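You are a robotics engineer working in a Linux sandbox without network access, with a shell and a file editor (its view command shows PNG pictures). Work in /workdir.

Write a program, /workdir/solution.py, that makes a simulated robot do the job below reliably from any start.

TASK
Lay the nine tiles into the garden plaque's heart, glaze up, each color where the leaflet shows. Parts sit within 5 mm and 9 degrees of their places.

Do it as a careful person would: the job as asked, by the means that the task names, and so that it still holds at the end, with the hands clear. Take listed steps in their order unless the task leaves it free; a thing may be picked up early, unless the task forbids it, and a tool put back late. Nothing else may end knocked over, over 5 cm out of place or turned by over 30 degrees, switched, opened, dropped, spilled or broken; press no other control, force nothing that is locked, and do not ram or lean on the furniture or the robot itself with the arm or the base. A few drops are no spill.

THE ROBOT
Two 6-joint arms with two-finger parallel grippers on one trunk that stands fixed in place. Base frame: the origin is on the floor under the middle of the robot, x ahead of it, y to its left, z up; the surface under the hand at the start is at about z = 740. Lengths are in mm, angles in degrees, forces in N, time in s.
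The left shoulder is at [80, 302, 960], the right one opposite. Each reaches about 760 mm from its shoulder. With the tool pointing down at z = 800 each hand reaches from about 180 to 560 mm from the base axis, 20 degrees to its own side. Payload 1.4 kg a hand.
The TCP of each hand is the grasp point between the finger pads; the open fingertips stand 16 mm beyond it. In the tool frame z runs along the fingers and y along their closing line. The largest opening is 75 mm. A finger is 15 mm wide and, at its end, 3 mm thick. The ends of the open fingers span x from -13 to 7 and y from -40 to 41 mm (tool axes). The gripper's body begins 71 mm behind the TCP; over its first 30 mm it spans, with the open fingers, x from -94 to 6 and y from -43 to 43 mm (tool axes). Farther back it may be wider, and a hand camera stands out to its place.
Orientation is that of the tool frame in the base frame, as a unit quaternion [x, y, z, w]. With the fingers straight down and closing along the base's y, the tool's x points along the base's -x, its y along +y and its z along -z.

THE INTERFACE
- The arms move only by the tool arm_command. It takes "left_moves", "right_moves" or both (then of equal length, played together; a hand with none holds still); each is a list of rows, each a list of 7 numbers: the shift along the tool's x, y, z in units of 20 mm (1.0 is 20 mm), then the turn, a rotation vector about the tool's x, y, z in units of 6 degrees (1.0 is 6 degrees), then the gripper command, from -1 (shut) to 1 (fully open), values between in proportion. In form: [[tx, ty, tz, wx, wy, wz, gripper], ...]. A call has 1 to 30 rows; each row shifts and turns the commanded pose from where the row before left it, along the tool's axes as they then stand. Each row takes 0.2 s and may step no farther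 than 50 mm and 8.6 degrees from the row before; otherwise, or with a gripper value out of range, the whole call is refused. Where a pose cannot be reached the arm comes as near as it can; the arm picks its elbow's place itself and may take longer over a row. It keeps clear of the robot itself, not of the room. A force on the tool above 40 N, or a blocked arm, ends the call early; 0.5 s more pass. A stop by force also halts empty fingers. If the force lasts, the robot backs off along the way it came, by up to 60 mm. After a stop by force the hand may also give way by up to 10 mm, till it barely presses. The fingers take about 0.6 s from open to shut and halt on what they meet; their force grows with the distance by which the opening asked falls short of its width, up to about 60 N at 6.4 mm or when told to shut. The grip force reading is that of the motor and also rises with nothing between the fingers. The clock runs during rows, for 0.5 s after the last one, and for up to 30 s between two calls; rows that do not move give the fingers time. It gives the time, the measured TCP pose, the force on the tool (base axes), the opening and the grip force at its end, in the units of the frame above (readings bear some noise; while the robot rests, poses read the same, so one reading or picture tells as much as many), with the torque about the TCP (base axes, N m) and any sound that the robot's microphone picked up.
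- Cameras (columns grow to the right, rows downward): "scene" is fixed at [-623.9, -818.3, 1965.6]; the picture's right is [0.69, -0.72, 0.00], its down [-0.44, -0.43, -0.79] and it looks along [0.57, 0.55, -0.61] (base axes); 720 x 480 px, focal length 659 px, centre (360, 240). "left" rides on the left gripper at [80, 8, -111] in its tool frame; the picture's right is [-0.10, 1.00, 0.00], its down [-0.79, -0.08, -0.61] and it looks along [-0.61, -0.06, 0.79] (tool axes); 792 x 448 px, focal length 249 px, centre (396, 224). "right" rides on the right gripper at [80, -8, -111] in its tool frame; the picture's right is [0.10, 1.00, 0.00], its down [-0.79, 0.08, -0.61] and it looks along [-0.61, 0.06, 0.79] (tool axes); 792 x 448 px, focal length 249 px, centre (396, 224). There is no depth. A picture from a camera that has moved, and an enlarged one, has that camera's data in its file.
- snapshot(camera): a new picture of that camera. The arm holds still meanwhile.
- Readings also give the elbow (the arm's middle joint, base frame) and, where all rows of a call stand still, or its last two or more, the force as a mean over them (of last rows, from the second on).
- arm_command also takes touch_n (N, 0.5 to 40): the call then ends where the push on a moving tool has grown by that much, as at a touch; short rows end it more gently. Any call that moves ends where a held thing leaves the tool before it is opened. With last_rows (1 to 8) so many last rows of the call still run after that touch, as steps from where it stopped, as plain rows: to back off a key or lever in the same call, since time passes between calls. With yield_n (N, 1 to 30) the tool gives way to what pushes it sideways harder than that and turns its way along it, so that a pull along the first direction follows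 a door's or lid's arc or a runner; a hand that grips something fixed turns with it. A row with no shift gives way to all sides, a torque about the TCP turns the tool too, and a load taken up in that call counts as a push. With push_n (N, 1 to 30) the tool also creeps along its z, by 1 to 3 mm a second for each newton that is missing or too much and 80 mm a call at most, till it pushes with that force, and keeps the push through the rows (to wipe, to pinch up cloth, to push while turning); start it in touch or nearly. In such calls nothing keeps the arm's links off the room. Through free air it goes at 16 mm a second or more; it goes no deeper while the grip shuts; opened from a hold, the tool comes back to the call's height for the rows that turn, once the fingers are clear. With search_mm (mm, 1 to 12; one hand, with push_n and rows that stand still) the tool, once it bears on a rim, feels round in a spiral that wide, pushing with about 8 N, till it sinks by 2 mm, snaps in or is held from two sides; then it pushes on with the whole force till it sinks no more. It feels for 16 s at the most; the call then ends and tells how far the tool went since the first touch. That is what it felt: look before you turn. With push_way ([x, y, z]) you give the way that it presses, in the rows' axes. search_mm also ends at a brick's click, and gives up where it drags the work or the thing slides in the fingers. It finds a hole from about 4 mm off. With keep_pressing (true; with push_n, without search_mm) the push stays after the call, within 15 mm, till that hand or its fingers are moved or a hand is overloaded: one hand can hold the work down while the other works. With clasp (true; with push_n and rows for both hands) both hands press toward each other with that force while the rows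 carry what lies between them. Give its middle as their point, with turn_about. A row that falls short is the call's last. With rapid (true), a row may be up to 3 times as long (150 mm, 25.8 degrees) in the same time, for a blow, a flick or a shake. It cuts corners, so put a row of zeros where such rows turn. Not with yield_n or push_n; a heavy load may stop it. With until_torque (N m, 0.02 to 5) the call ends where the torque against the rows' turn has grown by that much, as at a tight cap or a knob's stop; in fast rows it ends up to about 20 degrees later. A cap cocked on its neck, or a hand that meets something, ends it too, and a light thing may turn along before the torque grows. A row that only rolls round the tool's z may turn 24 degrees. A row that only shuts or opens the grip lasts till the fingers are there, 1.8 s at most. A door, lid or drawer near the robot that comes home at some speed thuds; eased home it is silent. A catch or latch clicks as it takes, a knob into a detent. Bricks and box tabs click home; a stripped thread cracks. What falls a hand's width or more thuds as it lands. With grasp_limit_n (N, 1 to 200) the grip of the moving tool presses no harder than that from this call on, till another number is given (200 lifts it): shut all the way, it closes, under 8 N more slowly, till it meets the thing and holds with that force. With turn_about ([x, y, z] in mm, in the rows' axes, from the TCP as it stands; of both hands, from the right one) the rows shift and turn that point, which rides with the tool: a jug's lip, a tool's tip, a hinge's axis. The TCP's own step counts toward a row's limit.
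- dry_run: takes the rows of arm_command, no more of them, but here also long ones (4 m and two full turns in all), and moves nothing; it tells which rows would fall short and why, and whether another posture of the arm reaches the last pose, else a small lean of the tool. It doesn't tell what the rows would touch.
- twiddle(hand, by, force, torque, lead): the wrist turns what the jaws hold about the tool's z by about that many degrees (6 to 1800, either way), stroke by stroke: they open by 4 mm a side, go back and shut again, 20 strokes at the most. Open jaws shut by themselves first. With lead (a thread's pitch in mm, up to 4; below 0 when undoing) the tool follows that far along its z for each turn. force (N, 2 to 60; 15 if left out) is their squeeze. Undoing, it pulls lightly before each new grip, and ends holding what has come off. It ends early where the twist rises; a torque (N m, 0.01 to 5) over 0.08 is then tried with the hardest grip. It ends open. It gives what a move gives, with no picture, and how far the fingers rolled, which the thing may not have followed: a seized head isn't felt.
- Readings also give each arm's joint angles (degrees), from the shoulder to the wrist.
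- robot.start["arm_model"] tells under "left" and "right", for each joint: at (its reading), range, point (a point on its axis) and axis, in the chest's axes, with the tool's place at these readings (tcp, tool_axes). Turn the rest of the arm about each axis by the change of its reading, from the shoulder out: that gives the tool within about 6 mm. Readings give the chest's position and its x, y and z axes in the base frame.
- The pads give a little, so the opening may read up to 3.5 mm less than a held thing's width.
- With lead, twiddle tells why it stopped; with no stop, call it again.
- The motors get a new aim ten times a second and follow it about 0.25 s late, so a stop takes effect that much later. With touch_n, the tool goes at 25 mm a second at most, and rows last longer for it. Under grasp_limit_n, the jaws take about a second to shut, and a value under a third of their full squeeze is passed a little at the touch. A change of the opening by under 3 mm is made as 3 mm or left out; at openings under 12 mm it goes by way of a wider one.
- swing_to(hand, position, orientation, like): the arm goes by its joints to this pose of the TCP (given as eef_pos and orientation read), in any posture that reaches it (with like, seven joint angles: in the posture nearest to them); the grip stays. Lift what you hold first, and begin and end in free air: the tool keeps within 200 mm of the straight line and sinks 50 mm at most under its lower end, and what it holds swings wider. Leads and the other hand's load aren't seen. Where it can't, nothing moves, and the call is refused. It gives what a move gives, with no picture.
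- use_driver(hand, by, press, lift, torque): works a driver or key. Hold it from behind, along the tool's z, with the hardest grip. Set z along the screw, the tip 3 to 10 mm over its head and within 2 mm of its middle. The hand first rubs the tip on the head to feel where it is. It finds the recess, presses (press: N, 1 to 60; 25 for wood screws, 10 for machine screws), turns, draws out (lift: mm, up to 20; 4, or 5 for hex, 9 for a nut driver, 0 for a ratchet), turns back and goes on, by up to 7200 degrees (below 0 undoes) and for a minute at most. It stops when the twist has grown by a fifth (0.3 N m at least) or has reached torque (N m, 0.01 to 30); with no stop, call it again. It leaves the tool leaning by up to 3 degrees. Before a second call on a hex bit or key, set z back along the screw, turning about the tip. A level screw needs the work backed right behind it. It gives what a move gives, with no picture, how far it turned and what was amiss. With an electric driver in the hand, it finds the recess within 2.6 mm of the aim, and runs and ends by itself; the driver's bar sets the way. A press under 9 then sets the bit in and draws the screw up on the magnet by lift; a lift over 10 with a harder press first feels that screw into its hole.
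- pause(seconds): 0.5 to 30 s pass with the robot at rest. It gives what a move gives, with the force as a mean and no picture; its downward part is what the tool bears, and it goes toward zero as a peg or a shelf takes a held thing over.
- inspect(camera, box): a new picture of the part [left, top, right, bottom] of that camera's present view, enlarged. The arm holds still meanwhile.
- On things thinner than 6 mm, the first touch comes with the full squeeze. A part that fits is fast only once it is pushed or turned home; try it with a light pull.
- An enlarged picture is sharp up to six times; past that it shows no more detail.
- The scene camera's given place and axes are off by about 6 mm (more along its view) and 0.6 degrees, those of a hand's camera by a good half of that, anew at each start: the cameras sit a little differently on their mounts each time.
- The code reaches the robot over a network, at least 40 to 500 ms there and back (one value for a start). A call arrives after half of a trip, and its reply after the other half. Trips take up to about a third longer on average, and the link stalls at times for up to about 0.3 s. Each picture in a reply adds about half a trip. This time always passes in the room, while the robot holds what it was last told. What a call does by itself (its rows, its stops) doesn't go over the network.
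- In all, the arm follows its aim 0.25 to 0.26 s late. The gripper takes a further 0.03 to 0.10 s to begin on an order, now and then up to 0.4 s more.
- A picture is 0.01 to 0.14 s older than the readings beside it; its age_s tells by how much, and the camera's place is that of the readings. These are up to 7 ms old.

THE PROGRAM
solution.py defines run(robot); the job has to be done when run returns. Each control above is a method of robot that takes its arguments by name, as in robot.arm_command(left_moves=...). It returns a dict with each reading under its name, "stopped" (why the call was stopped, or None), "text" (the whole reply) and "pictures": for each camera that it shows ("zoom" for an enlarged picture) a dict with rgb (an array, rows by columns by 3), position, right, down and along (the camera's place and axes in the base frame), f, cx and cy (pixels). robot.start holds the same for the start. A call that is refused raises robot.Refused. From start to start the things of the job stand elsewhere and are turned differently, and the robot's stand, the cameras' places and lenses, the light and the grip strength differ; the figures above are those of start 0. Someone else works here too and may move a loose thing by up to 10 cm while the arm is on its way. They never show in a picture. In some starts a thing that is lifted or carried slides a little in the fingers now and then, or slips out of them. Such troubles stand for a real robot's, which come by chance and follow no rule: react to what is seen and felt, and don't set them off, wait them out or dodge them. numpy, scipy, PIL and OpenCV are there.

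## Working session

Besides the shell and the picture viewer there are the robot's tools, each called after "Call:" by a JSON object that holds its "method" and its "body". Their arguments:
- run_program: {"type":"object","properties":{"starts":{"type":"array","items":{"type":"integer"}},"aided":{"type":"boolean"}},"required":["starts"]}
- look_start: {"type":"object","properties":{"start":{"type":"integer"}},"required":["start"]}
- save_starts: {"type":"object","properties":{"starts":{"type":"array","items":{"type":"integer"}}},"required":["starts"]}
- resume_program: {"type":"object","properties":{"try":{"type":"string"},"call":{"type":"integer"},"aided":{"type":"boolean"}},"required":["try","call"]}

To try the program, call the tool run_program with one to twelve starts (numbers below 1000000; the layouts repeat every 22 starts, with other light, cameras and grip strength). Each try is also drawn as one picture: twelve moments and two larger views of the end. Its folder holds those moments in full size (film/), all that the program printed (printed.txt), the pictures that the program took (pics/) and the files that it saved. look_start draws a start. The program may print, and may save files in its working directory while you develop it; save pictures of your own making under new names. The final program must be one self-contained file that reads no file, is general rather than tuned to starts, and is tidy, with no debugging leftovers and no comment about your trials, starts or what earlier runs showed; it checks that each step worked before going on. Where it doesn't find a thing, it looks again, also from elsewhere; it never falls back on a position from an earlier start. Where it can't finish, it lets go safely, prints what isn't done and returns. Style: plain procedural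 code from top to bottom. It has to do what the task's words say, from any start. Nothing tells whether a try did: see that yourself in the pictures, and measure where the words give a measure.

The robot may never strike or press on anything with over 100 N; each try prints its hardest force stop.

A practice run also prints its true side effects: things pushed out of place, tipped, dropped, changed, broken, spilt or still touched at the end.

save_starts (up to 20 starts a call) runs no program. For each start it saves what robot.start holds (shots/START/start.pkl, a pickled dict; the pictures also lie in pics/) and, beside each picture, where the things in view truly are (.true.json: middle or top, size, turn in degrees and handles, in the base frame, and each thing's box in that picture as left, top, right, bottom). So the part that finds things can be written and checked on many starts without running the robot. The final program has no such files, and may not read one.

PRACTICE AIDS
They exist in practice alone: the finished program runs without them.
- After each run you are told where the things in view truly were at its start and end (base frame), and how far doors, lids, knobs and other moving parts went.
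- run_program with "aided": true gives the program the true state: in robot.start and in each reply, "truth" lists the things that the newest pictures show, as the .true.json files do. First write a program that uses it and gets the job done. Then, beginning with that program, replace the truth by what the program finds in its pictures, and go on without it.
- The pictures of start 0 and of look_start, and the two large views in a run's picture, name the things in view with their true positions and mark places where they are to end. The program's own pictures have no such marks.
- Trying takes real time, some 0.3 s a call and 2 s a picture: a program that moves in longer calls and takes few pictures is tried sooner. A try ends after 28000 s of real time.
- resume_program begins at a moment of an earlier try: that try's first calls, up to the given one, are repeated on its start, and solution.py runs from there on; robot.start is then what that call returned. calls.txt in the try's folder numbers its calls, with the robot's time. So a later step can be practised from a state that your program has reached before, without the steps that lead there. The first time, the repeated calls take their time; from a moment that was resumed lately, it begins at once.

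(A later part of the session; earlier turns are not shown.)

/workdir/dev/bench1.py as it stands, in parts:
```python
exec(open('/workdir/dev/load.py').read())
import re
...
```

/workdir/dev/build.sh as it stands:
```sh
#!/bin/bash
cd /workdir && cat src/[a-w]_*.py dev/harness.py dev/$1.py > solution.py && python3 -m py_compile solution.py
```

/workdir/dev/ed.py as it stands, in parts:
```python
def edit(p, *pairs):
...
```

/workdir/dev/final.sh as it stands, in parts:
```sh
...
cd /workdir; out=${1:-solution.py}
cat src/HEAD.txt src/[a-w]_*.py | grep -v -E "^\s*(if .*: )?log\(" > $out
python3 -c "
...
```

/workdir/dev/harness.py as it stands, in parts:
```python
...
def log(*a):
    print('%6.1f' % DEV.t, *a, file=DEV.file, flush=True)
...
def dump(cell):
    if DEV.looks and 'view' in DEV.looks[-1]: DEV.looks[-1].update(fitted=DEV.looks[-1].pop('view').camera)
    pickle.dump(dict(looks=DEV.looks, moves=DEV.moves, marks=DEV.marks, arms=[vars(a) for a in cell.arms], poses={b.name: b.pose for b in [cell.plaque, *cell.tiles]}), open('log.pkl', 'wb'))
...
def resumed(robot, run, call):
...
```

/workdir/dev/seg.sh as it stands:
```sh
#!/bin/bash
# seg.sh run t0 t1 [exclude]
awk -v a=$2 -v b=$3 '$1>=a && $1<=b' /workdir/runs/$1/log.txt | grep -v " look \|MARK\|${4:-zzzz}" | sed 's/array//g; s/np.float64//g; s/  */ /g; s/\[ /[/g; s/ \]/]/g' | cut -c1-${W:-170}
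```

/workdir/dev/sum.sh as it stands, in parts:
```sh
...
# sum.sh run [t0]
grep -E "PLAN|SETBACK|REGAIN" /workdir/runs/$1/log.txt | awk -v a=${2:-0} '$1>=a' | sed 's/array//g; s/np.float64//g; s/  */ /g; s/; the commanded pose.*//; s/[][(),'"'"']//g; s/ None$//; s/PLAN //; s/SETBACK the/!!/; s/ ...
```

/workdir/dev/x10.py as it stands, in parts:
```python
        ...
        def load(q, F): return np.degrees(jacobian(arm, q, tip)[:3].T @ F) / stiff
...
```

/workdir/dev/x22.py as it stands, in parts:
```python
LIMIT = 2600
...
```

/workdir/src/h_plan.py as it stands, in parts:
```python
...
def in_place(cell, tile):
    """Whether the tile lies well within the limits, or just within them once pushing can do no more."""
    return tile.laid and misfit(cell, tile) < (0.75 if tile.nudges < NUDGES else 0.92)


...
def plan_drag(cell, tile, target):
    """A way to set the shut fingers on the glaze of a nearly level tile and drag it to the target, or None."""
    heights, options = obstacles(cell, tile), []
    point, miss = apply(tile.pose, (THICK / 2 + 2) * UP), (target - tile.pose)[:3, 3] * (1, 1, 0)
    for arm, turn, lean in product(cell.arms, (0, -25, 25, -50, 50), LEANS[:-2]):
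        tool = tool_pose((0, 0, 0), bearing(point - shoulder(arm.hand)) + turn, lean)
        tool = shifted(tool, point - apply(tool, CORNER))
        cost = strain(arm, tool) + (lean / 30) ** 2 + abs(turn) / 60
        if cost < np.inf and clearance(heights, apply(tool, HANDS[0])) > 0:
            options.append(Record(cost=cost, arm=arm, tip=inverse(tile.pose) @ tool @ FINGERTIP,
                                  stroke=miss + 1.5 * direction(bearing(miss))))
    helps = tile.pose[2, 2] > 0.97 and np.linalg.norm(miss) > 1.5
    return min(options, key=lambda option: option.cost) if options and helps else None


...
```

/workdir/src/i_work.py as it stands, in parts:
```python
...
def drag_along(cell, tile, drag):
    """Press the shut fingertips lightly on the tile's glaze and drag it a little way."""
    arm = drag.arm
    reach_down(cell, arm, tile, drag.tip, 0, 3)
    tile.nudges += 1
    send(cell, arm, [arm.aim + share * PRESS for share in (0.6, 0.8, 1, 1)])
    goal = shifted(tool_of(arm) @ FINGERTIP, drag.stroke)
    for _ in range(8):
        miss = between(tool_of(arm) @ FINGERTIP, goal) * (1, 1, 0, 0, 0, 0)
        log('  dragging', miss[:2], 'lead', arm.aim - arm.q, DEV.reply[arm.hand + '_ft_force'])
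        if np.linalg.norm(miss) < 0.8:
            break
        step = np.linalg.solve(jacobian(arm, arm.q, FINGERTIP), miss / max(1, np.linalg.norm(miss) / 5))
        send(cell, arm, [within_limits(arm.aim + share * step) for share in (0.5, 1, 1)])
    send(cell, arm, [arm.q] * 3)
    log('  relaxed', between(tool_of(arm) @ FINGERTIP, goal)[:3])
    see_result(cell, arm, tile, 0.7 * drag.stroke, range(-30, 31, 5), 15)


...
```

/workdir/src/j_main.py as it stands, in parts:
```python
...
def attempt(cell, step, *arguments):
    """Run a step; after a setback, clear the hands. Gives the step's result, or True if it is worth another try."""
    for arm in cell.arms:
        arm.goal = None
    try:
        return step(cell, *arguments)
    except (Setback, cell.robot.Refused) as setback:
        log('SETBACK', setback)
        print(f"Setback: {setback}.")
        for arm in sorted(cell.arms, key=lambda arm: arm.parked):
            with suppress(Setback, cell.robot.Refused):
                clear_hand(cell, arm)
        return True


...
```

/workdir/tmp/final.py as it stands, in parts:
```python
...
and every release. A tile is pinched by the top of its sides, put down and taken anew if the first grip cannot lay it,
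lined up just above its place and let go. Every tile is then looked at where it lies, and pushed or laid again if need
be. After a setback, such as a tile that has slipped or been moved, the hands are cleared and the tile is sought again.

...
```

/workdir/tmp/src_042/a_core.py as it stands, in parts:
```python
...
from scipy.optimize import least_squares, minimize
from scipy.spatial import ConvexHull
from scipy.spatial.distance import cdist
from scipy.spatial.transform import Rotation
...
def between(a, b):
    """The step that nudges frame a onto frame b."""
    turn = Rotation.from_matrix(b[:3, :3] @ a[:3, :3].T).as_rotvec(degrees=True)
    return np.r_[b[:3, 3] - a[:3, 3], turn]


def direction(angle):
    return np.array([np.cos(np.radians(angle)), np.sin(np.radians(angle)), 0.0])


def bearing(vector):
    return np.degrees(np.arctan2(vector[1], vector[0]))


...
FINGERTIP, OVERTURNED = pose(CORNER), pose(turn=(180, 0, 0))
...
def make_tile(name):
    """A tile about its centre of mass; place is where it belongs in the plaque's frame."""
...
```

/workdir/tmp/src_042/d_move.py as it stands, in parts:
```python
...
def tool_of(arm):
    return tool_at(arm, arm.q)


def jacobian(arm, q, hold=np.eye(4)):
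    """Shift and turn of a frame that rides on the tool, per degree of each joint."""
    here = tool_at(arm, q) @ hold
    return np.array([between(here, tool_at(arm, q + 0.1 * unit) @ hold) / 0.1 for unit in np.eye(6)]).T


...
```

```bash
cd /workdir; for s in 221 222 225 230; do echo "== $s"; grep -E "PLAN.*drag|SETBACK|relaxed|locate.*place \[|PLAN" runs/045_start$s/log.txt | awk '/PLAN/{if($0~/drag/){print;f=1}else{if(prev==$3)print "   again",$0; f=0}; prev=$3; next} /SETBACK/{print;next} /relaxed/{print; g=1; next} /locate/{if(g){print; g=0}}' | sed 's/array//g; s/np.float64//g; s/  */ /g; s/None//g; s/\[ /[/g; s/ \]/]/g; s/locate \(\w*\) \([0-9.]*\) \(\[[^]]*\]\) cam [^p]*/\1 \2 /' | cut -c1-110; done
```

```text
== 221
 259.6 SETBACK the fingers did not close on the green tile
 again 268.9 PLAN green ('left', (45.0), 32, '', 'direct')   
 451.1 SETBACK spoil teal [3.1 1.2]
 485.3 PLAN teal   ('drag', 'left', ([-4.8, -2.6]), 'laid') 
 525.1 relaxed [-3.25 -0.35 -0.6]
 528.3 teal 0.99 place [3.29 2.05 0. 0.03] up 1.0
 528.3 PLAN teal   ('drag', 'left', ([-4.6, -2.8]), 'laid') 
 564.5 relaxed [-3.64 -1.27 -0.77]
 567.6 teal 0.98 place [2.81 1.62 0. 0.05] up 1.0
 671.7 SETBACK spoil red [3.8 2.5]
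 again 772.1 PLAN pink ('left', (322.5), 42, '', 'direct')   
 893.8 SETBACK spoil purple [-2.6 3.1]
 927.6 PLAN purple   ('drag', 'right', ([2.1, -5.5]), 'laid') 
 974.7 relaxed [-0.08 -1.83 -1.17]
 977.8 purple 0.99 place [-0.79 1.82 0. -0.12] up 1.0
 again 1035.6 PLAN yellow ('right', (67.5), 21, '', 'direct')   
1080.0 SETBACK spoil yellow [-2.3 -3.5]
 again 1218.7 PLAN orange ('right', (135.0), 42, '', 'direct')   
== 222
 again 275.2 PLAN green ('left', (45.0), 50, '', (([350., 25.]), -75))   pull d 612
 again 328.7 PLAN green ('left', (45.0), 27, '', (([350., 25.]), 0))   
 again 370.4 PLAN green ('right', (45.0), 8, '', 'direct')   
 467.6 SETBACK spoil blue [4.2 0.5]
 499.7 PLAN blue   ('drag', 'right', ([-5.6, -1.2]), 'laid') 
 537.0 relaxed [-4.85 -1.06 -0.09]
 540.3 blue 0.93 place [3.37 0.82 -0. -0.07] up 1.0
 again 591.4 PLAN teal ('right', (90.0), 15, '', 'direct')   
 632.1 SETBACK spoil teal [0.7 4.]
 686.9 PLAN teal   ('drag', 'right', ([-4.9, -2.5]), 'laid') 
 726.6 relaxed [-1.59 -1.58 -0.09]
 729.7 teal 0.99 place [2.66 1.38 0. -1.28] up 1.0
 757.2 SETBACK spoil white [3.8 -0.]
 804.0 PLAN white   ('drag', 'right', ([-5.6, 0.8]), '') 
 848.9 relaxed [5.08 1.97 2.39]
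 852.0 white 0.99 place [2.01 -1.54 0. -1.25] up 1.0
 again 1119.2 PLAN yellow ('right', (67.5), 21, '', 'direct')   
 again 1246.7 PLAN orange ('right', (120.0), 32, '', 'direct')   
1288.7 SETBACK spoil orange [4.4 1.7]
1344.9 PLAN orange   ('drag', 'right', ([-3.3, -3.3]), '') 
1397.8 relaxed [2.95 0.64 3.11]
1400.9 orange 1.0 place [-1.48 -0.04 0. -1.65] up 1.0
== 225
 215.3 SETBACK spoil green [-3.2 1.7]
 255.2 PLAN green   ('drag', 'left', ([4.8, -4.2]), 'laid') 
 279.2 relaxed [-0.26 -0.08 -1.78]
 282.0 green 0.95 place [-0.31 1.12 -0. 0.74] up 1.0
 316.4 SETBACK spoil blue [-0.4 -3.]
 403.2 SETBACK spoil teal [-4.4 2.2]
 425.8 PLAN teal   ('drag', 'left', ([4.3, -3.9]), '') 
 462.6 relaxed [-0.28 -1.03 -0.54]
 465.4 teal 0.98 place [-2.27 2.21 2.95 -0.23] up 1.0
 465.4 PLAN teal   ('drag', 'left', ([3.7, -3.6]), '') 
 496.8 relaxed [0.84 -1.47 -0.97]
 499.6 teal 0.98 place [-1.8 1.42 3.65 0.32] up 1.0
 499.6 PLAN teal   ('drag', 'left', ([3.4, -2.7]), '') 
 531.6 relaxed [0.13 0.2 -0.65]
 534.4 teal 0.98 place [-1.34 1.42 3.15 0.07] up 1.0
 534.4 PLAN teal ('left', (90.0), 8, '', 'direct')  ('drag', 'left', ([2.8, -2.8]), '') 
 638.3 SETBACK spoil white [0.4 -4.7]
 663.5 PLAN white   ('drag', 'left', ([-2.4, 6.7]), 'laid') 
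 707.3 relaxed [-0.11 1.69 -0.7]
 710.1 white 0.99 place [1.34 -4.11 0. -1.86] up 1.0
 710.1 PLAN white   ('drag', 'left', ([-1.8, 5.5]), 'laid') 
 738.6 relaxed [-0.25 0.59 -0.71]
 741.5 white 1.0 place [0.75 -3.7 0. -1.55] up 1.0
 741.5 PLAN white   ('drag', 'left', ([-1.1, 5.2]), 'laid') 
 770.3 relaxed [-0.92 1.58 -0.85]
 773.1 white 1.0 place [0.52 -3.26 0. -2.01] up 1.0
 again 818.8 PLAN red ('left', (45.0), 15, '', 'direct')   
 923.5 SETBACK spoil pink [-1.1 -3.9]
 960.7 PLAN pink   ('drag', 'left', ([0.4, 7.2]), '') 
1003.6 relaxed [-0.27 0.3 -0.29]
1006.5 pink 0.99 place [-1.03 -5.34 2.79 -0.95] up 1.0
1006.5 PLAN pink   ('drag', 'left', ([0.6, 6.7]), '') 
1050.9 relaxed [-0.1 0.12 -0.19]
1053.7 pink 0.98 place [-1.17 -4.85 2.75 -1.02] up 1.0
1053.7 PLAN white   ('drag', 'left', ([1.6, 5.9]), 'laid') 
1089.1 relaxed [0.14 3.49 -0.71]
1091.9 white 1.0 place [-0.97 -3.92 -0. -1.1] up 1.0
1091.9 PLAN pink   ('drag', 'left', ([0.8, 6.2]), '') 
1130.0 relaxed [-0.59 -4.44 1.75]
1132.8 pink 0.99 place [-0.84 -0.19 0. -1.85] up 1.0
1169.8 SETBACK spoil purple [4.5 -1.4]
1203.5 PLAN purple   ('drag', 'left', ([-7. , -2.1]), 'laid') 
1250.2 relaxed [-0.57 -0.22 -1.23]
1253.0 purple 1.0 place [-0.28 0.28 0. -0.09] up 1.0
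1292.6 SETBACK spoil yellow [0.7 2.8]
1324.7 PLAN yellow   ('drag', 'left', ([-3.4, -4.5]), 'laid') 
1372.3 relaxed [-2.85 -0.32 -1.07]
1375.1 yellow 1.0 place [2.15 0.6 0. 0.35] up 1.0
== 230
 again 247.7 PLAN green ('right', (45.0), 8, '', 'direct')   
 287.3 SETBACK spoil green [-4.6 0.1]
 329.3 PLAN green   ('drag', 'right', ([4.6, -3.6]), 'laid') 
 365.0 relaxed [1.38 -1.08 -0.4]
 368.0 green 0.97 place [-1.67 1.71 0. -0.45] up 1.0
 397.7 SETBACK spoil blue [-2.6 1.8]
 458.8 SETBACK spoil teal [-0.6 -4.]
 527.0 SETBACK spoil white [3.1 -1.8]
 554.7 PLAN white   ('drag', 'right', ([-3.6, 4.8]), 'laid') 
 587.7 relaxed [-2.71 1.46 -0.96]
 590.6 white 1.0 place [2.72 -3.18 0. -0.04] up 1.0
 590.6 PLAN white   ('drag', 'right', ([-3.7, 4.3]), 'laid') 
 628.3 relaxed [-2.82 1.56 -1.]
 631.3 white 0.98 place [2.14 -2.51 0. -0.07] up 1.0
 again 678.5 PLAN red ('right', (45.0), 27, '', 'direct')   
 710.2 SETBACK spoil red [0.6 -4.3]
 739.1 PLAN red   ('drag', 'right', ([-0.6, 7.3]), 'laid') 
 773.7 relaxed [-2.51 -1.53 -0.86]
 776.7 red 0.95 place [3.35 -2.21 -0. -0.62] up 1.0
 776.7 PLAN red   ('drag', 'right', ([-4.6, 3.]), 'laid') 
 809.8 relaxed [-2.43 0.32 -0.4]
 812.7 red 0.98 place [2.26 -1.8 -0. -0.71] up 1.0
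 849.5 SETBACK spoil pink [2.9 2.2]
 926.7 SETBACK spoil purple [2.8 -2.2]
 985.5 SETBACK spoil yellow [3.6 -0.3]
1021.5 PLAN yellow   ('drag', 'right', ([-3.9, -3.8]), 'laid') 
1055.4 relaxed [-0.14 -0.55 -0.73]
1058.3 yellow 0.87 place [-1.22 1.46 0. 0.39] up 1.0
 again 1105.7 PLAN orange ('right', (127.5), 27, '', 'direct')   
1149.4 SETBACK right arm: stopped in row 7 (right hand): the held thing left the tool
 again 1162.9 PLAN orange ('right', (127.5), 27, '', 'direct')   
1190.5 SETBACK spoil orange [-4.2 -1.9]
1236.9 PLAN orange   ('drag', 'right', ([6.5, 3.1]), 'laid') 
1274.1 relaxed [-0.09 0. -0.69]
1277.0 orange 0.96 place [-0.02 -1.39 0. 0.03] up 1.0
1277.0 PLAN yellow   ('drag', 'right', ([6.3, 1.5]), 'laid') 
1316.2 relaxed [-1.24 -0.71 -0.67]
1319.2 yellow 0.88 place [-6.5 -3.01 15. -0.3] up 1.0
1319.2 PLAN yellow   ('drag', 'right', ([6.7, 4.2]), '') 
1333.9 SETBACK the yellow tile is not where it was seen
```

```bash
cd /workdir; W=120 dev/seg.sh 045_start221 505 528 "plaque\|locate\|propped\|entry"; W=120 dev/seg.sh 045_start222 522 540 "plaque\|locate\|propped\|entry";  W=120 dev/seg.sh 045_start225 690 710 "plaque\|locate\|propped\|entry"; W=160 dev/seg.sh 045_start230 1272 1345 "dragging\|entry"
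```

```text
 506.2 down [-1.8 0.72 -1.76 -0.33 -0.38 0.15] lead [-0.17 1.4 -0.7 0.23 0. 0.03]
 510.3 at rest [-0.38 -0.53 0.89 -0.55 -0.76 0.11] lead [-0.13 -0.19 -0.7 0.29 0. 0.15]
 511.9 dragging [-4.82 -2.59] lead [-0.1 1.46 -0.29 0. 0.09 0.15] [-3.0, 2.4, 3.6]
 513.5 dragging [-3.6 -0.93] lead [0.14 1.09 0.41 -0.08 0.13 0.52] [-4.8, 3.0, 2.7]
 514.9 dragging [-3.08 -0.25] lead [0.37 0.65 1.28 -0.29 0.19 0.62] [8.2, -4.0, 4.0]
 516.4 dragging [-2.95 -0.13] lead [0.57 0.61 1.38 0.13 0.25 0.73] [10.1, -3.8, 3.1]
 517.8 dragging [-2.77 -0.16] lead [0.59 0.57 1.36 0.69 -0.21 0.82] [8.0, -3.1, 3.4]
 519.2 dragging [-2.58 0.21] lead [0.65 0.59 1.34 1.2 -0.45 0.8] [8.0, -2.8, 3.7]
 520.7 dragging [-2.29 0.24] lead [0.67 0.6 1.28 1.73 -0.7 0.84] [7.9, -2.7, 3.2]
 522.2 dragging [-2.05 0.15] lead [0.76 0.57 1.23 2.21 -0.79 0.86] [8.3, -3.4, 3.2]
 525.1 relaxed [-3.25 -0.35 -0.6]
 524.1 dragging [-5.65 -1.21] lead [0.16 1.99 0.94 -0.72 -0.32 -0.22] [-4.5, -1.6, 5.6]
 525.5 dragging [-4.54 -0.81] lead [0.28 1.63 1.67 -0.49 -0.31 -0.09] [6.7, 2.5, 5.6]
 527.0 dragging [-4.43 -0.75] lead [0.42 1.85 1.36 0.73 -0.29 0.05] [11.3, 2.8, 5.4]
 528.4 dragging [-4.01 -0.57] lead [0.52 1.93 1.2 1.74 -0.36 0.18] [6.8, 1.2, 6.1]
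 529.9 dragging [-3.64 -0.65] lead [0.62 1.52 2.02 1.8 -0.36 0.33] [8.1, 2.3, 5.9]
 531.3 dragging [-3.19 -0.45] lead [0.7 1.64 1.86 2.6 -0.43 0.44] [7.3, 1.3, 5.9]
 532.7 dragging [-2.44 -0.33] lead [0.74 1.42 2.23 2.81 -0.52 0.55] [7.2, 1.2, 5.0]
 534.2 dragging [-2.2 0.04] lead [0.82 1.51 2.11 3.34 -0.6 0.64] [7.4, 1.2, 5.2]
 537.0 relaxed [-4.85 -1.06 -0.09]
 694.4 down [2.37 -0.38 1.29 -0.53 -1.48 -0.] lead [0.15 0.83 -0.28 -0.38 0.11 -0.22]
 697.6 at rest [0.21 0.12 0.43 -0.42 -1.1 0.08] lead [0.13 -0.07 -0.31 -0.32 0.11 -0.14]
 699.0 dragging [-2.38 6.66] lead [0.15 1.69 -0.29 -0.11 0.1 -0.04] [-7.5, 3.8, 3.3]
 700.2 dragging [-3.55 5.21] lead [-0.03 0.78 1.4 -0.64 -0.03 -0.39] [3.9, -2.6, 4.7]
 701.4 dragging [-3.67 4.44] lead [-0.2 0.57 1.72 0.06 -0.02 -0.54] [5.2, -4.1, 4.9]
 702.6 dragging [-3.64 4.17] lead [-0.34 0.41 1.84 1.03 0.1 -0.65] [5.8, -4.4, 2.9]
 703.8 dragging [-3.41 3.88] lead [-0.47 0.22 2.06 1.87 0.23 -0.75] [5.7, -5.3, 3.9]
 704.9 dragging [-1.66 2.29] lead [-0.57 0.24 1.89 2.64 0.34 -0.75] [6.7, -3.9, 2.6]
 706.1 dragging [0.2 0.44] lead [-0.6 0.25 1.85 2.7 0.38 -0.78] [6.3, -5.0, 2.6]
 707.3 relaxed [-0.11 1.69 -0.7]
1274.1 relaxed [-0.09 0. -0.69]
1277.0 plaque 1.0 [-1.15 1.72 -1.07 -0.09 0. 0.23] drift [0.98 -1.13 -0.21]
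1277.0 propped? flat 0.80 tilted 0.96 [-0.33 -0.13 1.03 0.34 2.79 -0.33]
1277.0 locate orange 0.96 [0.45 0.46 0. 0. -0. 1.01] cam [0. 0. -0.] place [-0.02 -1.39 0. 0.03] up 1.0
1277.0 PLAN yellow None None ('drag', 'right', ([6.3, 1.5]), 'laid') None
1285.6 plaque 0.98 [-0.01 1.94 -0.47 -0.02 0.12 0.12] drift [0. 0. 0.]
1285.6 propped? flat 0.91 tilted 1.00 [-0.25 0. 0.31 0.85 -0.49 0.07]
1285.6 locate yellow 1.0 [-0.17 -0.03 -0. -0. -0. 0.04] cam [0. 0. -0.] place [-4.85 -1.17 0. 0.32] up 1.0
1289.7 plaque 0.95 [0.21 -0.03 0.72 0.04 -0.06 -0.01] drift [-0.01 1.94 -0.47]
1289.7 propped? flat 1.00 tilted 1.00 [0.82 0.6 -1.45 1.38 0.22 0.92]
1289.7 locate yellow 1.0 [1. -0.08 -0. -0. -0. -0.36] cam [-0. -0. 0.] place [-3.6 -1.15 -0. 0.11] up 1.0
1295.8 down [-0.11 0.48 1.04 0.28 -0.65 0.01] lead [-0.18 1.1 -0.65 0.11 -0.15 -0.02]
1295.8 plaque 1.0 [0.14 -0.32 -0.12 -0.07 0.02 -0.05] drift [0.2 1.91 0.25]
1295.8 moved purple [-0.01 -0.5 1.72] place [-2.99 0.31 0.08]
1295.8 moved yellow [-1.16 0.11 0.17] place [-4.77 -1.03 0.28]
1295.8 propped? flat 0.97 tilted 1.00 [-0.11 -0.01 -0.05 0.96 -0.21 0.14]
1295.8 locate yellow 0.97 [0.04 -0.06 0. 0. 0. 0.24] cam [0. 0. -0.] place [-4.73 -1.09 0. 0.52] up 1.0
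1302.7 at rest [-1. -0.87 -1.07 0.55 -0.7 -0.07] lead [-0.02 -0.05 -0.2 0.17 -0.26 -0.06]
1316.2 relaxed [-1.24 -0.71 -0.67]
1319.2 plaque 0.97 [-0.08 -1.08 -0.95 0.07 0.13 -0.24] drift [0.34 1.58 0.13]
1319.2 propped? flat 0.88 tilted 0.92 [6.64 3.28 -14.33 0.07 -0. 0.02]
1319.2 locate yellow 0.88 [-7.04 -3.37 15. -0. -0. 0.03] cam [0. 0. 0.] place [-6.5 -3.01 15. -0.3] up 1.0
1319.2 PLAN yellow None None ('drag', 'right', ([6.7, 4.2]), '') None
1327.8 plaque 0.98 [0.58 0.64 -0.4 0.01 0.09 -0.03] drift [0. 0. 0.]
1327.8 propped? flat 0.89 tilted 0.85 [-6.42 -3.1 13.81 0.21 -1.25 0.16]
1327.8 locate yellow 0.89 [7.16 3.43 -15. 0. 0. 0.1] cam [-0. -0. -0.] place [0.66 0.42 0. -0.2] up 1.0
1333.9 plaque 0.96 [0.38 -0.87 0.22 0.07 -0.02 -0.05] drift [0.58 0.64 -0.4]
1333.9 propped? flat 0.93 tilted 0.95 [-1.75 -0.56 1. 0.04 0.26 0.04]
1333.9 locate yellow 0.93 [0.91 0.33 -0. 0. 0. 0.11] cam [0. 0. 0.] place [1.6 0.76 -0. -0.08] up 1.0
1333.9 SETBACK the yellow tile is not where it was seen
```

```bash
cd /workdir; cat > /tmp/e1.py <<'E'
import sys; sys.path.insert(0,'/workdir/dev')
from ed import edit
edit('src/i_work.py',
('''    for _ in range(8):
        miss = between(tool_of(arm) @ FINGERTIP, goal) * (1, 1, 0, 0, 0, 0)
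''','''    for _ in range(12):
        miss = between(tool_of(arm) @ FINGERTIP, goal) * (1, 1, 0, 0, 0, 0)
'''),
('''        if np.linalg.norm(miss) < 0.8:
            break
        step = np.linalg.solve(jacobian(arm, arm.q, FINGERTIP), miss / max(1, np.linalg.norm(miss) / 5))
''','''        if miss[:3] @ direction(bearing(drag.stroke)) < 0.7:
            break
        step = np.linalg.solve(jacobian(arm, arm.q, FINGERTIP), 4 * miss / np.linalg.norm(miss))
'''))
edit('src/h_plan.py',('miss + 1.5 * direction','miss + 2 * direction'))
E
python3 /tmp/e1.py; for r in 041_start228 037_start117 037_start125 037_start112 041_start237; do echo $r; grep -E "MARK|up -1.0" runs/$r/log.txt | awk '/up -1.0/{if(!f)print p; f=1; n++; if(n==1)print substr($0,1,40)} /MARK/{p=$0; if(f&&!g){print; g=1}}'; done; sed -n '/^def advance/,/^def attempt/p' src/j_main.py | grep -v "log("
```

```text
041_start228
 962.5 MARK yellow call 443 cpu 158 mem 164
 968.3   locate yellow 0.99 [ -19.47    
 968.3 MARK yellow call 448 cpu 163 mem 164
037_start117
 293.1 MARK green call 113 cpu 72 mem 166
 298.5   locate green 0.81 [   3.09   -1
 298.5 MARK green call 123 cpu 89 mem 166
037_start125
 916.9 MARK purple call 421 cpu 135 mem 161
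 924.5   locate purple 0.91 [  -2.71    
 924.5 MARK purple call 425 cpu 138 mem 161
037_start112
 838.9 MARK pink call 407 cpu 178 mem 165
 870.0   locate pink 0.87 [  -2.16    0.
 870.0 MARK pink call 424 cpu 219 mem 165
041_start237
1260.9 MARK purple call 540 cpu 185 mem 163
1265.6   locate purple 0.87 [ -3.49  -1.
1265.6 MARK purple call 550 cpu 209 mem 163
def advance(cell, tile):
    """Take one step that brings the tile nearer to its place; tells whether there was one."""
    tile.steps += 1
    if cell.plaque.lost:
        regain_plaque(cell)
        return True
    if tile.lost:
        find_again(cell, tile)
        return True
    way = stop = push = drag = pull = None
    if standing(tile):
        push = plan_push(cell, tile, topples(tile))
    elif not any(other.pose[2, 3] > tile.pose[2, 3] for other in strays_at(cell, tile, tile.pose)):
        free = not strays_at(cell, tile, place_of(cell, tile))
        if free and misfit(cell, tile) < 3.5:
            seat = seats(cell, tile)[1]
            push = plan_push(cell, tile, pushes(tile, seat))
            drag = None if push else plan_drag(cell, tile, place_of(cell, tile) if tile.laid else seat)
        tile.nudges = tile.nudges if push or drag else NUDGES
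        if in_place(cell, tile):
            return True
        if tile.nudges >= NUDGES:
            way, stop = plan_move(cell, tile) if tile.pose[2, 2] > 0 else plan_flip(cell, tile)
        if free and not on_plaque(cell, tile) and tile.pulls < 5 and (not way or out_of_easy_reach(cell, tile)):
            pull = plan_pull(cell, tile)
        if not (pull or way or push or drag) and (free or on_plaque(cell, tile)):
            push = plan_push(cell, tile, shoves(cell, tile))
    if pull:
        draw_nearer(cell, tile, pull)
    elif way:
        move(cell, tile, way, stop)
    elif push:
        nudge(cell, tile, push)
    elif drag:
        drag_along(cell, tile, drag)
    else:
        tile.steps -= 1
    return bool(pull or way or push or drag)


def attempt(cell, step, *arguments):
```

```bash
cd /workdir; cat > dev/x24.py <<'E'
CASES = {962: ('041_start228', 443, 'yellow'), 293: ('037_start117', 113, 'green'), 916: ('037_start125', 421, 'purple'), 838: ('037_start112', 407, 'pink'), 1260: ('041_start237', 540, 'purple')}
def run(robot):
    run_, call, name = CASES[min(CASES, key=lambda t: abs(t - robot.start['time_s']))]
    cell = resumed(robot, run_, call)
    for t in cell.tiles:
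        fresh = make_tile(t.name)
        for k, v in vars(fresh).items():
            if k not in ('pose', 'laid', 'lost'): setattr(t, k, v)
    cell.plaque.lost = False
    tile = [t for t in cell.tiles if t.name == name][0]
    global LIMIT; LIMIT = 9999
    try:
        for k in range(12):
            if in_place(cell, tile) or not attempt(cell, advance, tile): break
    except Exception:
        log(traceback.format_exc()); print('EXC', traceback.format_exc()[-300:])
    dump(cell)
E
dev/build.sh x24
```

```text
(no output)
```

Call:
{"method": "resume_program", "body": {"try": "041_start228", "call": 443}}

```text
start 228: the program ran to its end; ended at 1227 s after 110 calls; force stops 0; side effects: none; picture: runs/046_start228/film.png
truly, at the start (base frame, mm): teal mosaic tile middle [312.0, 127.0, 747.0], turned 68.0 degrees; orange mosaic tile middle [405.0, 398.0, 747.0], turned -58.0 degrees; green mosaic tile middle [546.0, 240.0, 747.0], turned -54.0 degrees; yellow mosaic tile middle [558.0, 341.0, 747.0], turned 176.0 degrees; pink mosaic tile middle [456.0, 262.0, 747.0], turned 15.0 degrees; blue mosaic tile middle [482.0, -174.0, 747.0], turned -83.0 degrees; red mosaic tile middle [302.0, -179.0, 747.0], turned -149.0 degrees; purple mosaic tile middle [473.0, -322.0, 747.0], turned -53.0 degrees; white mosaic tile middle [620.0, -173.0, 747.0], turned 140.0 degrees; garden plaque middle [515.0, 50.0, 749.0], turned -90.0 degrees
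truly, at the end (base frame, mm): teal mosaic tile middle [479.0, 69.0, 760.0], turned -45.0 degrees; orange mosaic tile middle [405.0, 398.0, 747.0], turned -58.0 degrees; green mosaic tile middle [497.0, 11.0, 760.0], turned -44.0 degrees; yellow mosaic tile middle [540.0, -19.0, 760.0], turned -44.0 degrees; pink mosaic tile middle [572.0, 91.0, 760.0], turned -43.0 degrees; blue mosaic tile middle [479.0, 30.0, 760.0], turned -46.0 degrees; red mosaic tile middle [533.0, 126.0, 760.0], turned -45.0 degrees; purple mosaic tile middle [527.0, -21.0, 760.0], turned -45.0 degrees; white mosaic tile middle [535.0, 49.0, 760.0], turned 135.0 degrees; garden plaque middle [515.0, 50.0, 749.0], turned -90.0 degrees; leaflet middle [814.0, 50.0, 873.0], turned -90.0 degrees; green candle jar middle [465.0, -565.0, 771.0], turned -90.0 degrees; purple candle jar middle [515.0, -480.0, 771.0], turned -90.0 degrees; blue candle jar middle [560.0, -565.0, 771.0], turned -90.0 degrees; wick bar middle [575.0, -650.0, 748.0], turned 2.0 degrees; wick bar middle [580.0, -698.0, 748.0], turned -1.0 degrees
```

Call:
{"method": "resume_program", "body": {"try": "037_start117", "call": 113}}

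```text
start 117: the program ran to its end; ended at 469 s after 92 calls; force stops 0; side effects: none; picture: runs/047_start117/film.png
truly, at the start (base frame, mm): teal mosaic tile middle [394.0, 288.0, 747.0], turned -148.0 degrees; orange mosaic tile middle [381.0, 147.0, 747.0], turned 12.0 degrees; green mosaic tile middle [592.0, 64.0, 747.0], turned -78.0 degrees; yellow mosaic tile middle [491.0, 261.0, 747.0], turned -134.0 degrees; pink mosaic tile middle [520.0, 168.0, 747.0], turned 37.0 degrees; blue mosaic tile middle [500.0, -293.0, 747.0], turned 161.0 degrees; red mosaic tile middle [472.0, -449.0, 747.0], turned 137.0 degrees; purple mosaic tile middle [642.0, -284.0, 747.0], turned 48.0 degrees; white mosaic tile middle [400.0, -329.0, 747.0], turned -177.0 degrees; purple candle jar middle [515.0, -630.0, 771.0], turned -90.0 degrees; green candle jar middle [465.0, -715.0, 771.0], turned -90.0 degrees; garden plaque middle [515.0, -100.0, 749.0], turned -90.0 degrees; blue candle jar middle [560.0, -715.0, 771.0], turned -90.0 degrees
truly, at the end (base frame, mm): teal mosaic tile middle [394.0, 288.0, 747.0], turned -148.0 degrees; orange mosaic tile middle [376.0, 154.0, 747.0], turned 11.0 degrees; green mosaic tile middle [496.0, -139.0, 760.0], turned -44.0 degrees; yellow mosaic tile middle [491.0, 261.0, 747.0], turned -134.0 degrees; pink mosaic tile middle [520.0, 168.0, 747.0], turned 37.0 degrees; blue mosaic tile middle [500.0, -293.0, 747.0], turned 161.0 degrees; red mosaic tile middle [472.0, -449.0, 747.0], turned 137.0 degrees; purple mosaic tile middle [642.0, -284.0, 747.0], turned 48.0 degrees; white mosaic tile middle [400.0, -329.0, 747.0], turned -177.0 degrees; garden plaque middle [515.0, -100.0, 749.0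], turned -90.0 degrees; leaflet middle [814.0, -100.0, 873.0], turned -90.0 degrees
```

```bash
cd /workdir; for r in 046_start228 047_start117; do W=150 dev/seg.sh $r 0 9999 " plaque\|propped\| down\|rest \|entry\|miss\|gap\|TEXT"; done
```

```text
 968.9 locate yellow 0.99 [10.41 -9.56 0. 132.89 -121.41 -0.] cam [0.02 0.12 -0.5] place up -1.0
 968.9 PLAN yellow ('right', (180.0), 50, '', (([356., -39.]), 135)) None None None
 994.3 locate yellow 0.94 [-2.8 -0.26 -0. 0. 0. -0.04] cam [-0.02 -0.04 1.43] place up -1.0
 998.0 locate yellow 1.0 [0.49 1.39 -0. 0. -0. 0.03] cam [-0.09 -0.24 3.27] place up -1.0
1008.4 closed 34.5 35.7 41.6 [-0.08 -0.08 0.55 0.63 0.38 -0.47]
1027.8 locate yellow 0.98 [6.93 3.35 0.57 -0.78 0.52 -3.62] cam [-0.02 -0.12 -0.83] place up 0.0
1027.8 PLAN yellow standing None ('push', 'left', 0.0, 0, ([-24., 20.]), 'z 767.2', 'lean 0') None None
1053.3 locate yellow 0.92 [2.41 -3.85 -0.57 0.76 -0.55 -0.14] cam [-0.15 -0.06 -2.15] place up -0.0
1056.5 locate yellow 0.98 [1.12 -0.11 -0. -0. 0. 0.13] cam [-0.2 0.02 -0.18] place up -0.0
1060.0 locate yellow 1.0 [0.55 0.87 -0. -0. -0. -0.39] cam [-0.1 -0.15 0.09] place up -0.0
1067.5 pushed [-0.7 -1.54 1.62] lead [0.27 -0.22 -0.12 0.31 0.15 0.06]
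1069.1 pushed [-0.74 0.47 1.1] lead [0.24 -0.02 -0.11 0.35 0.13 -0.17]
1070.7 pushed [-0.62 0.26 0.77] lead [0.25 -0.07 -0.11 0.23 0.14 -0.02]
1074.0 pushed [-0.1 0.49 -0.01] lead [0.17 -0.03 -0.11 0.46 0.14 -0.05]
1075.6 pushed [-0.43 1.07 -0.48] lead [0.11 -0.05 -0.12 0.5 0.15 -0.11]
1077.2 pushed [-0.61 -1.08 -1.58] lead [0.28 -0.04 -0.09 0.11 0.25 -0.03]
1080.6 pushed [0.21 -0.46 0.71] lead [0.18 -0.14 0.08 -0.29 0.15 -0.16]
1085.5 locate yellow 0.5 [-1.03 -5.54 0. 0. 0. -1.78] cam [-0.18 0. 0.05] place up -0.0
1093.2 locate yellow 0.96 [0.94 -1.44 0. -0. 0. 93.52] cam [0.18 -0.22 -1.54] place up 1.0
1093.2 PLAN yellow ('right', (0.0), 0, '', (([350., -25.]), 0)) None None None
1118.3 locate yellow 0.99 [-3.59 -0.52 -0. 0. 0. 0.24] cam [-0.09 0.04 0.73] place up 1.0
1121.7 locate yellow 0.98 [0.59 0.59 -0. -0. -0. -0.09] cam [-0.1 -0.1 0.97] place up 1.0
1126.7 locate yellow 0.99 [-0.09 0.23 0. -0. -0. -0.06] cam [0.02 -0.04 0.81] place up 1.0
1134.8 closed 34.5 35.7 40.6 [0.02 -0.95 -0.57 0.38 -0.19 0.03]
1151.4 locate yellow 0.99 [-0.78 -1.08 -0. 0. -0. -0.15] cam [0.13 0.19 0.49] place up 1.0
1151.4 PLAN yellow ('left', (0.0), 32, '', 'direct') None None None
1176.4 locate yellow 1.0 [0.73 -0.11 0. -0. 0. 0.13] cam [-0.13 0.02 -0.94] place up 1.0
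1179.8 locate yellow 0.99 [-1.18 -0.81 -0. 0. -0. 0.02] cam [0.2 0.07 -0.2] place up 1.0
1184.9 locate yellow 0.98 [1.07 -0.37 -0. -0. 0. -0.11] cam [-0.19 0.06 1.02] place up 1.0
1189.5 closed 34.5 35.7 41.3 [0.31 -0.18 -0.71 -0.5 -0.78 -0.02]
1197.7 moved green [1.08 0.2 0.17] place [0.54 0.61 0.51]
1197.7 held yellow 0.98 [0.57 -0.75 -0.46 -0.39 -0.08 -0.44] lvl [0.24 -0.11] depth 5.9
1205.5 held yellow 0.98 [0.27 -0.17 -0.17 -0.22 0.13 -0.22] lvl [-0.63 -0.72] depth 5.7
1212.4 held yellow 0.96 [-0.47 0.46 0.21 -0.48 -0.45 0.23] lvl [-0.75 -1.11] depth 5.9
1219.4 held yellow 0.98 [0.39 -0.36 -0.18 0.37 0.28 -0.16] lvl [-0.9 -1.08] depth 5.7
1225.8 locate yellow 1.0 [-1.98 2.23 0. -0. -0. 0.46] cam [0. -0. -0.] place [-1.39 2.73 0. 0.59] up 1.0
 299.1 locate green 1.0 [-2.14 -4.74 0. 107.72 144.21 0.] cam [0.08 0.12 -0.7] place up -1.0
 299.1 PLAN green ('left', (225.0), 50, '', (([337., 20.]), -35)) None None None
 322.0 locate green 0.99 [-0. 0.42 -0. -0. 0. -0.51] cam [0. -0.07 0.36] place up -1.0
 324.8 locate green 1.0 [-1.31 -2.11 -0. 0. -0. 0.06] cam [0.23 0.37 2.27] place up -1.0
 335.2 closed 34.3 35.8 41.5 [0.37 0.37 0.54 -0.87 -0.61 -0.09]
 356.9 locate green 0.94 [5.9 -10.62 -0. -0. 0. -6.14] cam [-0.16 -0.11 1.53] place up 0.0
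 356.9 PLAN green standing None ('push', 'right', 0.0, 0, ([21., 23.]), 'z 781.6', 'lean 0') None None
 380.1 locate green 0.88 [0.7 1.87 0. 0. -0. 0.77] cam [0.02 0.07 0.27] place up -0.0
 382.7 locate green 1.0 [1.22 -1.55 0. 0. 0. 0.06] cam [-0.21 0.27 -2.3] place up -0.0
 388.2 locate green 0.98 [0.77 -0.51 -0. -0. 0. -0.24] cam [-0.13 0.09 0.7] place up 0.0
 391.6 pushed [0.69 0.64 1.34] lead [-0.08 -0.12 -0.01 -0.18 0.18 0.04]
 392.9 pushed [0.96 0.99 1.37] lead [-0.08 -0.04 -0.02 -0.27 0.2 0.11]
 394.3 pushed [0.66 0.25 1.03] lead [-0.12 0. -0.02 -0.11 0.21 -0.24]
 395.7 pushed [0.92 0.99 1.] lead [-0.2 -0.09 -0.02 -0.19 0.01 -0.24]
 397.1 pushed [0.68 1.31 1.01] lead [-0.12 -0.08 0.01 -0.29 0.1 -0.05]
 398.5 pushed [0.13 0.3 0.3] lead [-0.11 0.03 -0.03 -0.08 0.1 -0.15]
 402.7 pushed [-0.32 0.26 0.28] lead [-0.01 -0.04 -0.1 -0.2 0.11 -0.18]
 408.2 locate green 0.48 [-0.6 -0.39 0. 0. -0. -0.17] cam [0.1 0.07 0.08] place up -0.0
 415.7 locate green 0.87 [10.55 15.92 -0. 0. 0. -42.57] cam [-0.05 -0.08 1.12] place up 1.0
 415.7 locate green 0.46 [19.53 0.93 0. 0. 0. 90.86] cam [0.04 0.09 -0.11] place up 1.0
 415.7 locate green 0.9 [7.19 7.13 -9.36 -66.88 60.22 -0.81] cam [0.05 0.04 0.53] place up 1.0
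 415.7 PLAN green ('right', (45.0), 8, '', 'direct') None None None
 428.2 locate green 0.88 [0.53 -2.62 -0. 0. -0. -0.01] cam [-0.14 0.03 2.72] place up 1.0
 430.9 locate green 0.99 [-0.85 0.4 0. -0. -0. -0.29] cam [0.24 -0.01 -1.3] place up 1.0
 436.4 locate green 0.96 [-1.35 1.09 -0. -0. -0. 0.14] cam [0.23 -0.19 -0.32] place up 1.0
 441.4 closed 34.7 35.8 40.6 [0.22 0.56 0.73 0.61 -1.19 0.04]
 447.9 held green 0.95 [-1.18 -0.06 1.11 -1.29 -0.35 -1.15] lvl [1.95 -0.26] depth 9.0
 455.0 held green 0.95 [-0.52 -0.14 0.28 -0.24 1.34 0.3] lvl [-0.03 -3.22] depth 9.3
 459.9 held green 0.96 [-0.03 0.01 0.05 0.1 0.05 0.] lvl [-0.07 -2.9] depth 9.4
 463.4 held green 0.96 [-0. 0.01 -0.01 0.01 -0.02 -0.02] lvl [0.01 -2.67] depth 9.4
 468.3 locate green 0.99 [-1.62 0.66 0. -0. 0. 0.85] cam [0. -0. -0.] place [-0.76 0.08 0. 0.92] up 1.0
```

```bash
cd /workdir; cat > /tmp/e1.py <<'E'
import sys; sys.path.insert(0,'/workdir/dev')
from ed import edit
edit('src/j_main.py',
('''    except (Setback, cell.robot.Refused) as setback:
''','''    except (Setback, cell.robot.Refused, np.linalg.LinAlgError, QhullError) as setback:
'''))
edit('src/a_core.py',('from scipy.spatial import ConvexHull\n','from scipy.spatial import ConvexHull, QhullError\n'))
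edit('src/HEAD.txt',('''Every tile is then looked at where it lies, and pushed or laid again if need
be. After a setback, such as a tile that has slipped or been moved, the hands are cleared and the tile is sought again.''',
'''Every tile is then looked at where it lies, and pushed, dragged or laid again
if need be. After a setback, such as a tile that has slipped or been moved, the hands are cleared and the tile is sought
again.'''))
E
python3 /tmp/e1.py; python3 -c "import scipy; print(scipy.__version__); from scipy.spatial import QhullError"; dev/final.sh; cd dev; cat > t55.py <<'E'
import cv2,glob,json,numpy as np
ims=[]
for d in sorted(glob.glob('/workdir/shots/*'),key=lambda d:int(d.split('/')[-1])):
    im=cv2.imread(d+'/pics/000_scene.png'); j=json.load(open(d+'/pics/000_scene.json')); T={}
    for c in('scene','left','right'):
        for t in json.load(open(d+f'/pics/000_{c}.true.json'))['things']: T[t['name']]=t
    y=T['garden plaque']['middle'][1] if 'garden plaque' in T else T['purple candle jar']['middle'][1]+530 if 'purple candle jar' in T else 0
    p=np.array([800,y,873.])-j['position']; u=j['f']*np.array([p@j['right'],p@j['down']])/(p@j['along'])+(j['cx'],j['cy'])
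    c=cv2.warpAffine(im,np.array([[1.3,0,150-1.3*u[0]],[0,1.3,150-1.3*u[1]]]),(300,300),flags=cv2.INTER_CUBIC); cv2.putText(c,d.split('/')[-1],(4,20),0,.7,(0,0,255),2); ims.append(c)
ims+=[ims[0]*0]*(-len(ims)%6)
cv2.imwrite('/workdir/tmp/a.png',np.vstack([np.hstack(ims[i:i+6]) for i in range(0,len(ims),6)]))
E
python3 t55.py
```

```text
1.16.1
1928 lines
spacing pose
spacing look
spacing bodies_of
spacing get_bearings
blank runs []Traceback (most recent call last):
  File "/workdir/dev/t55.py", line 7, in <module>
    y=T['garden plaque']['middle'][1] if 'garden plaque' in T else T['purple candle jar']['middle'][1]+530 if 'purple candle jar' in T else 0
      ~~~~~~~~~~~~~~~~~~^^^^^^^^^^
KeyError: 'middle'
```

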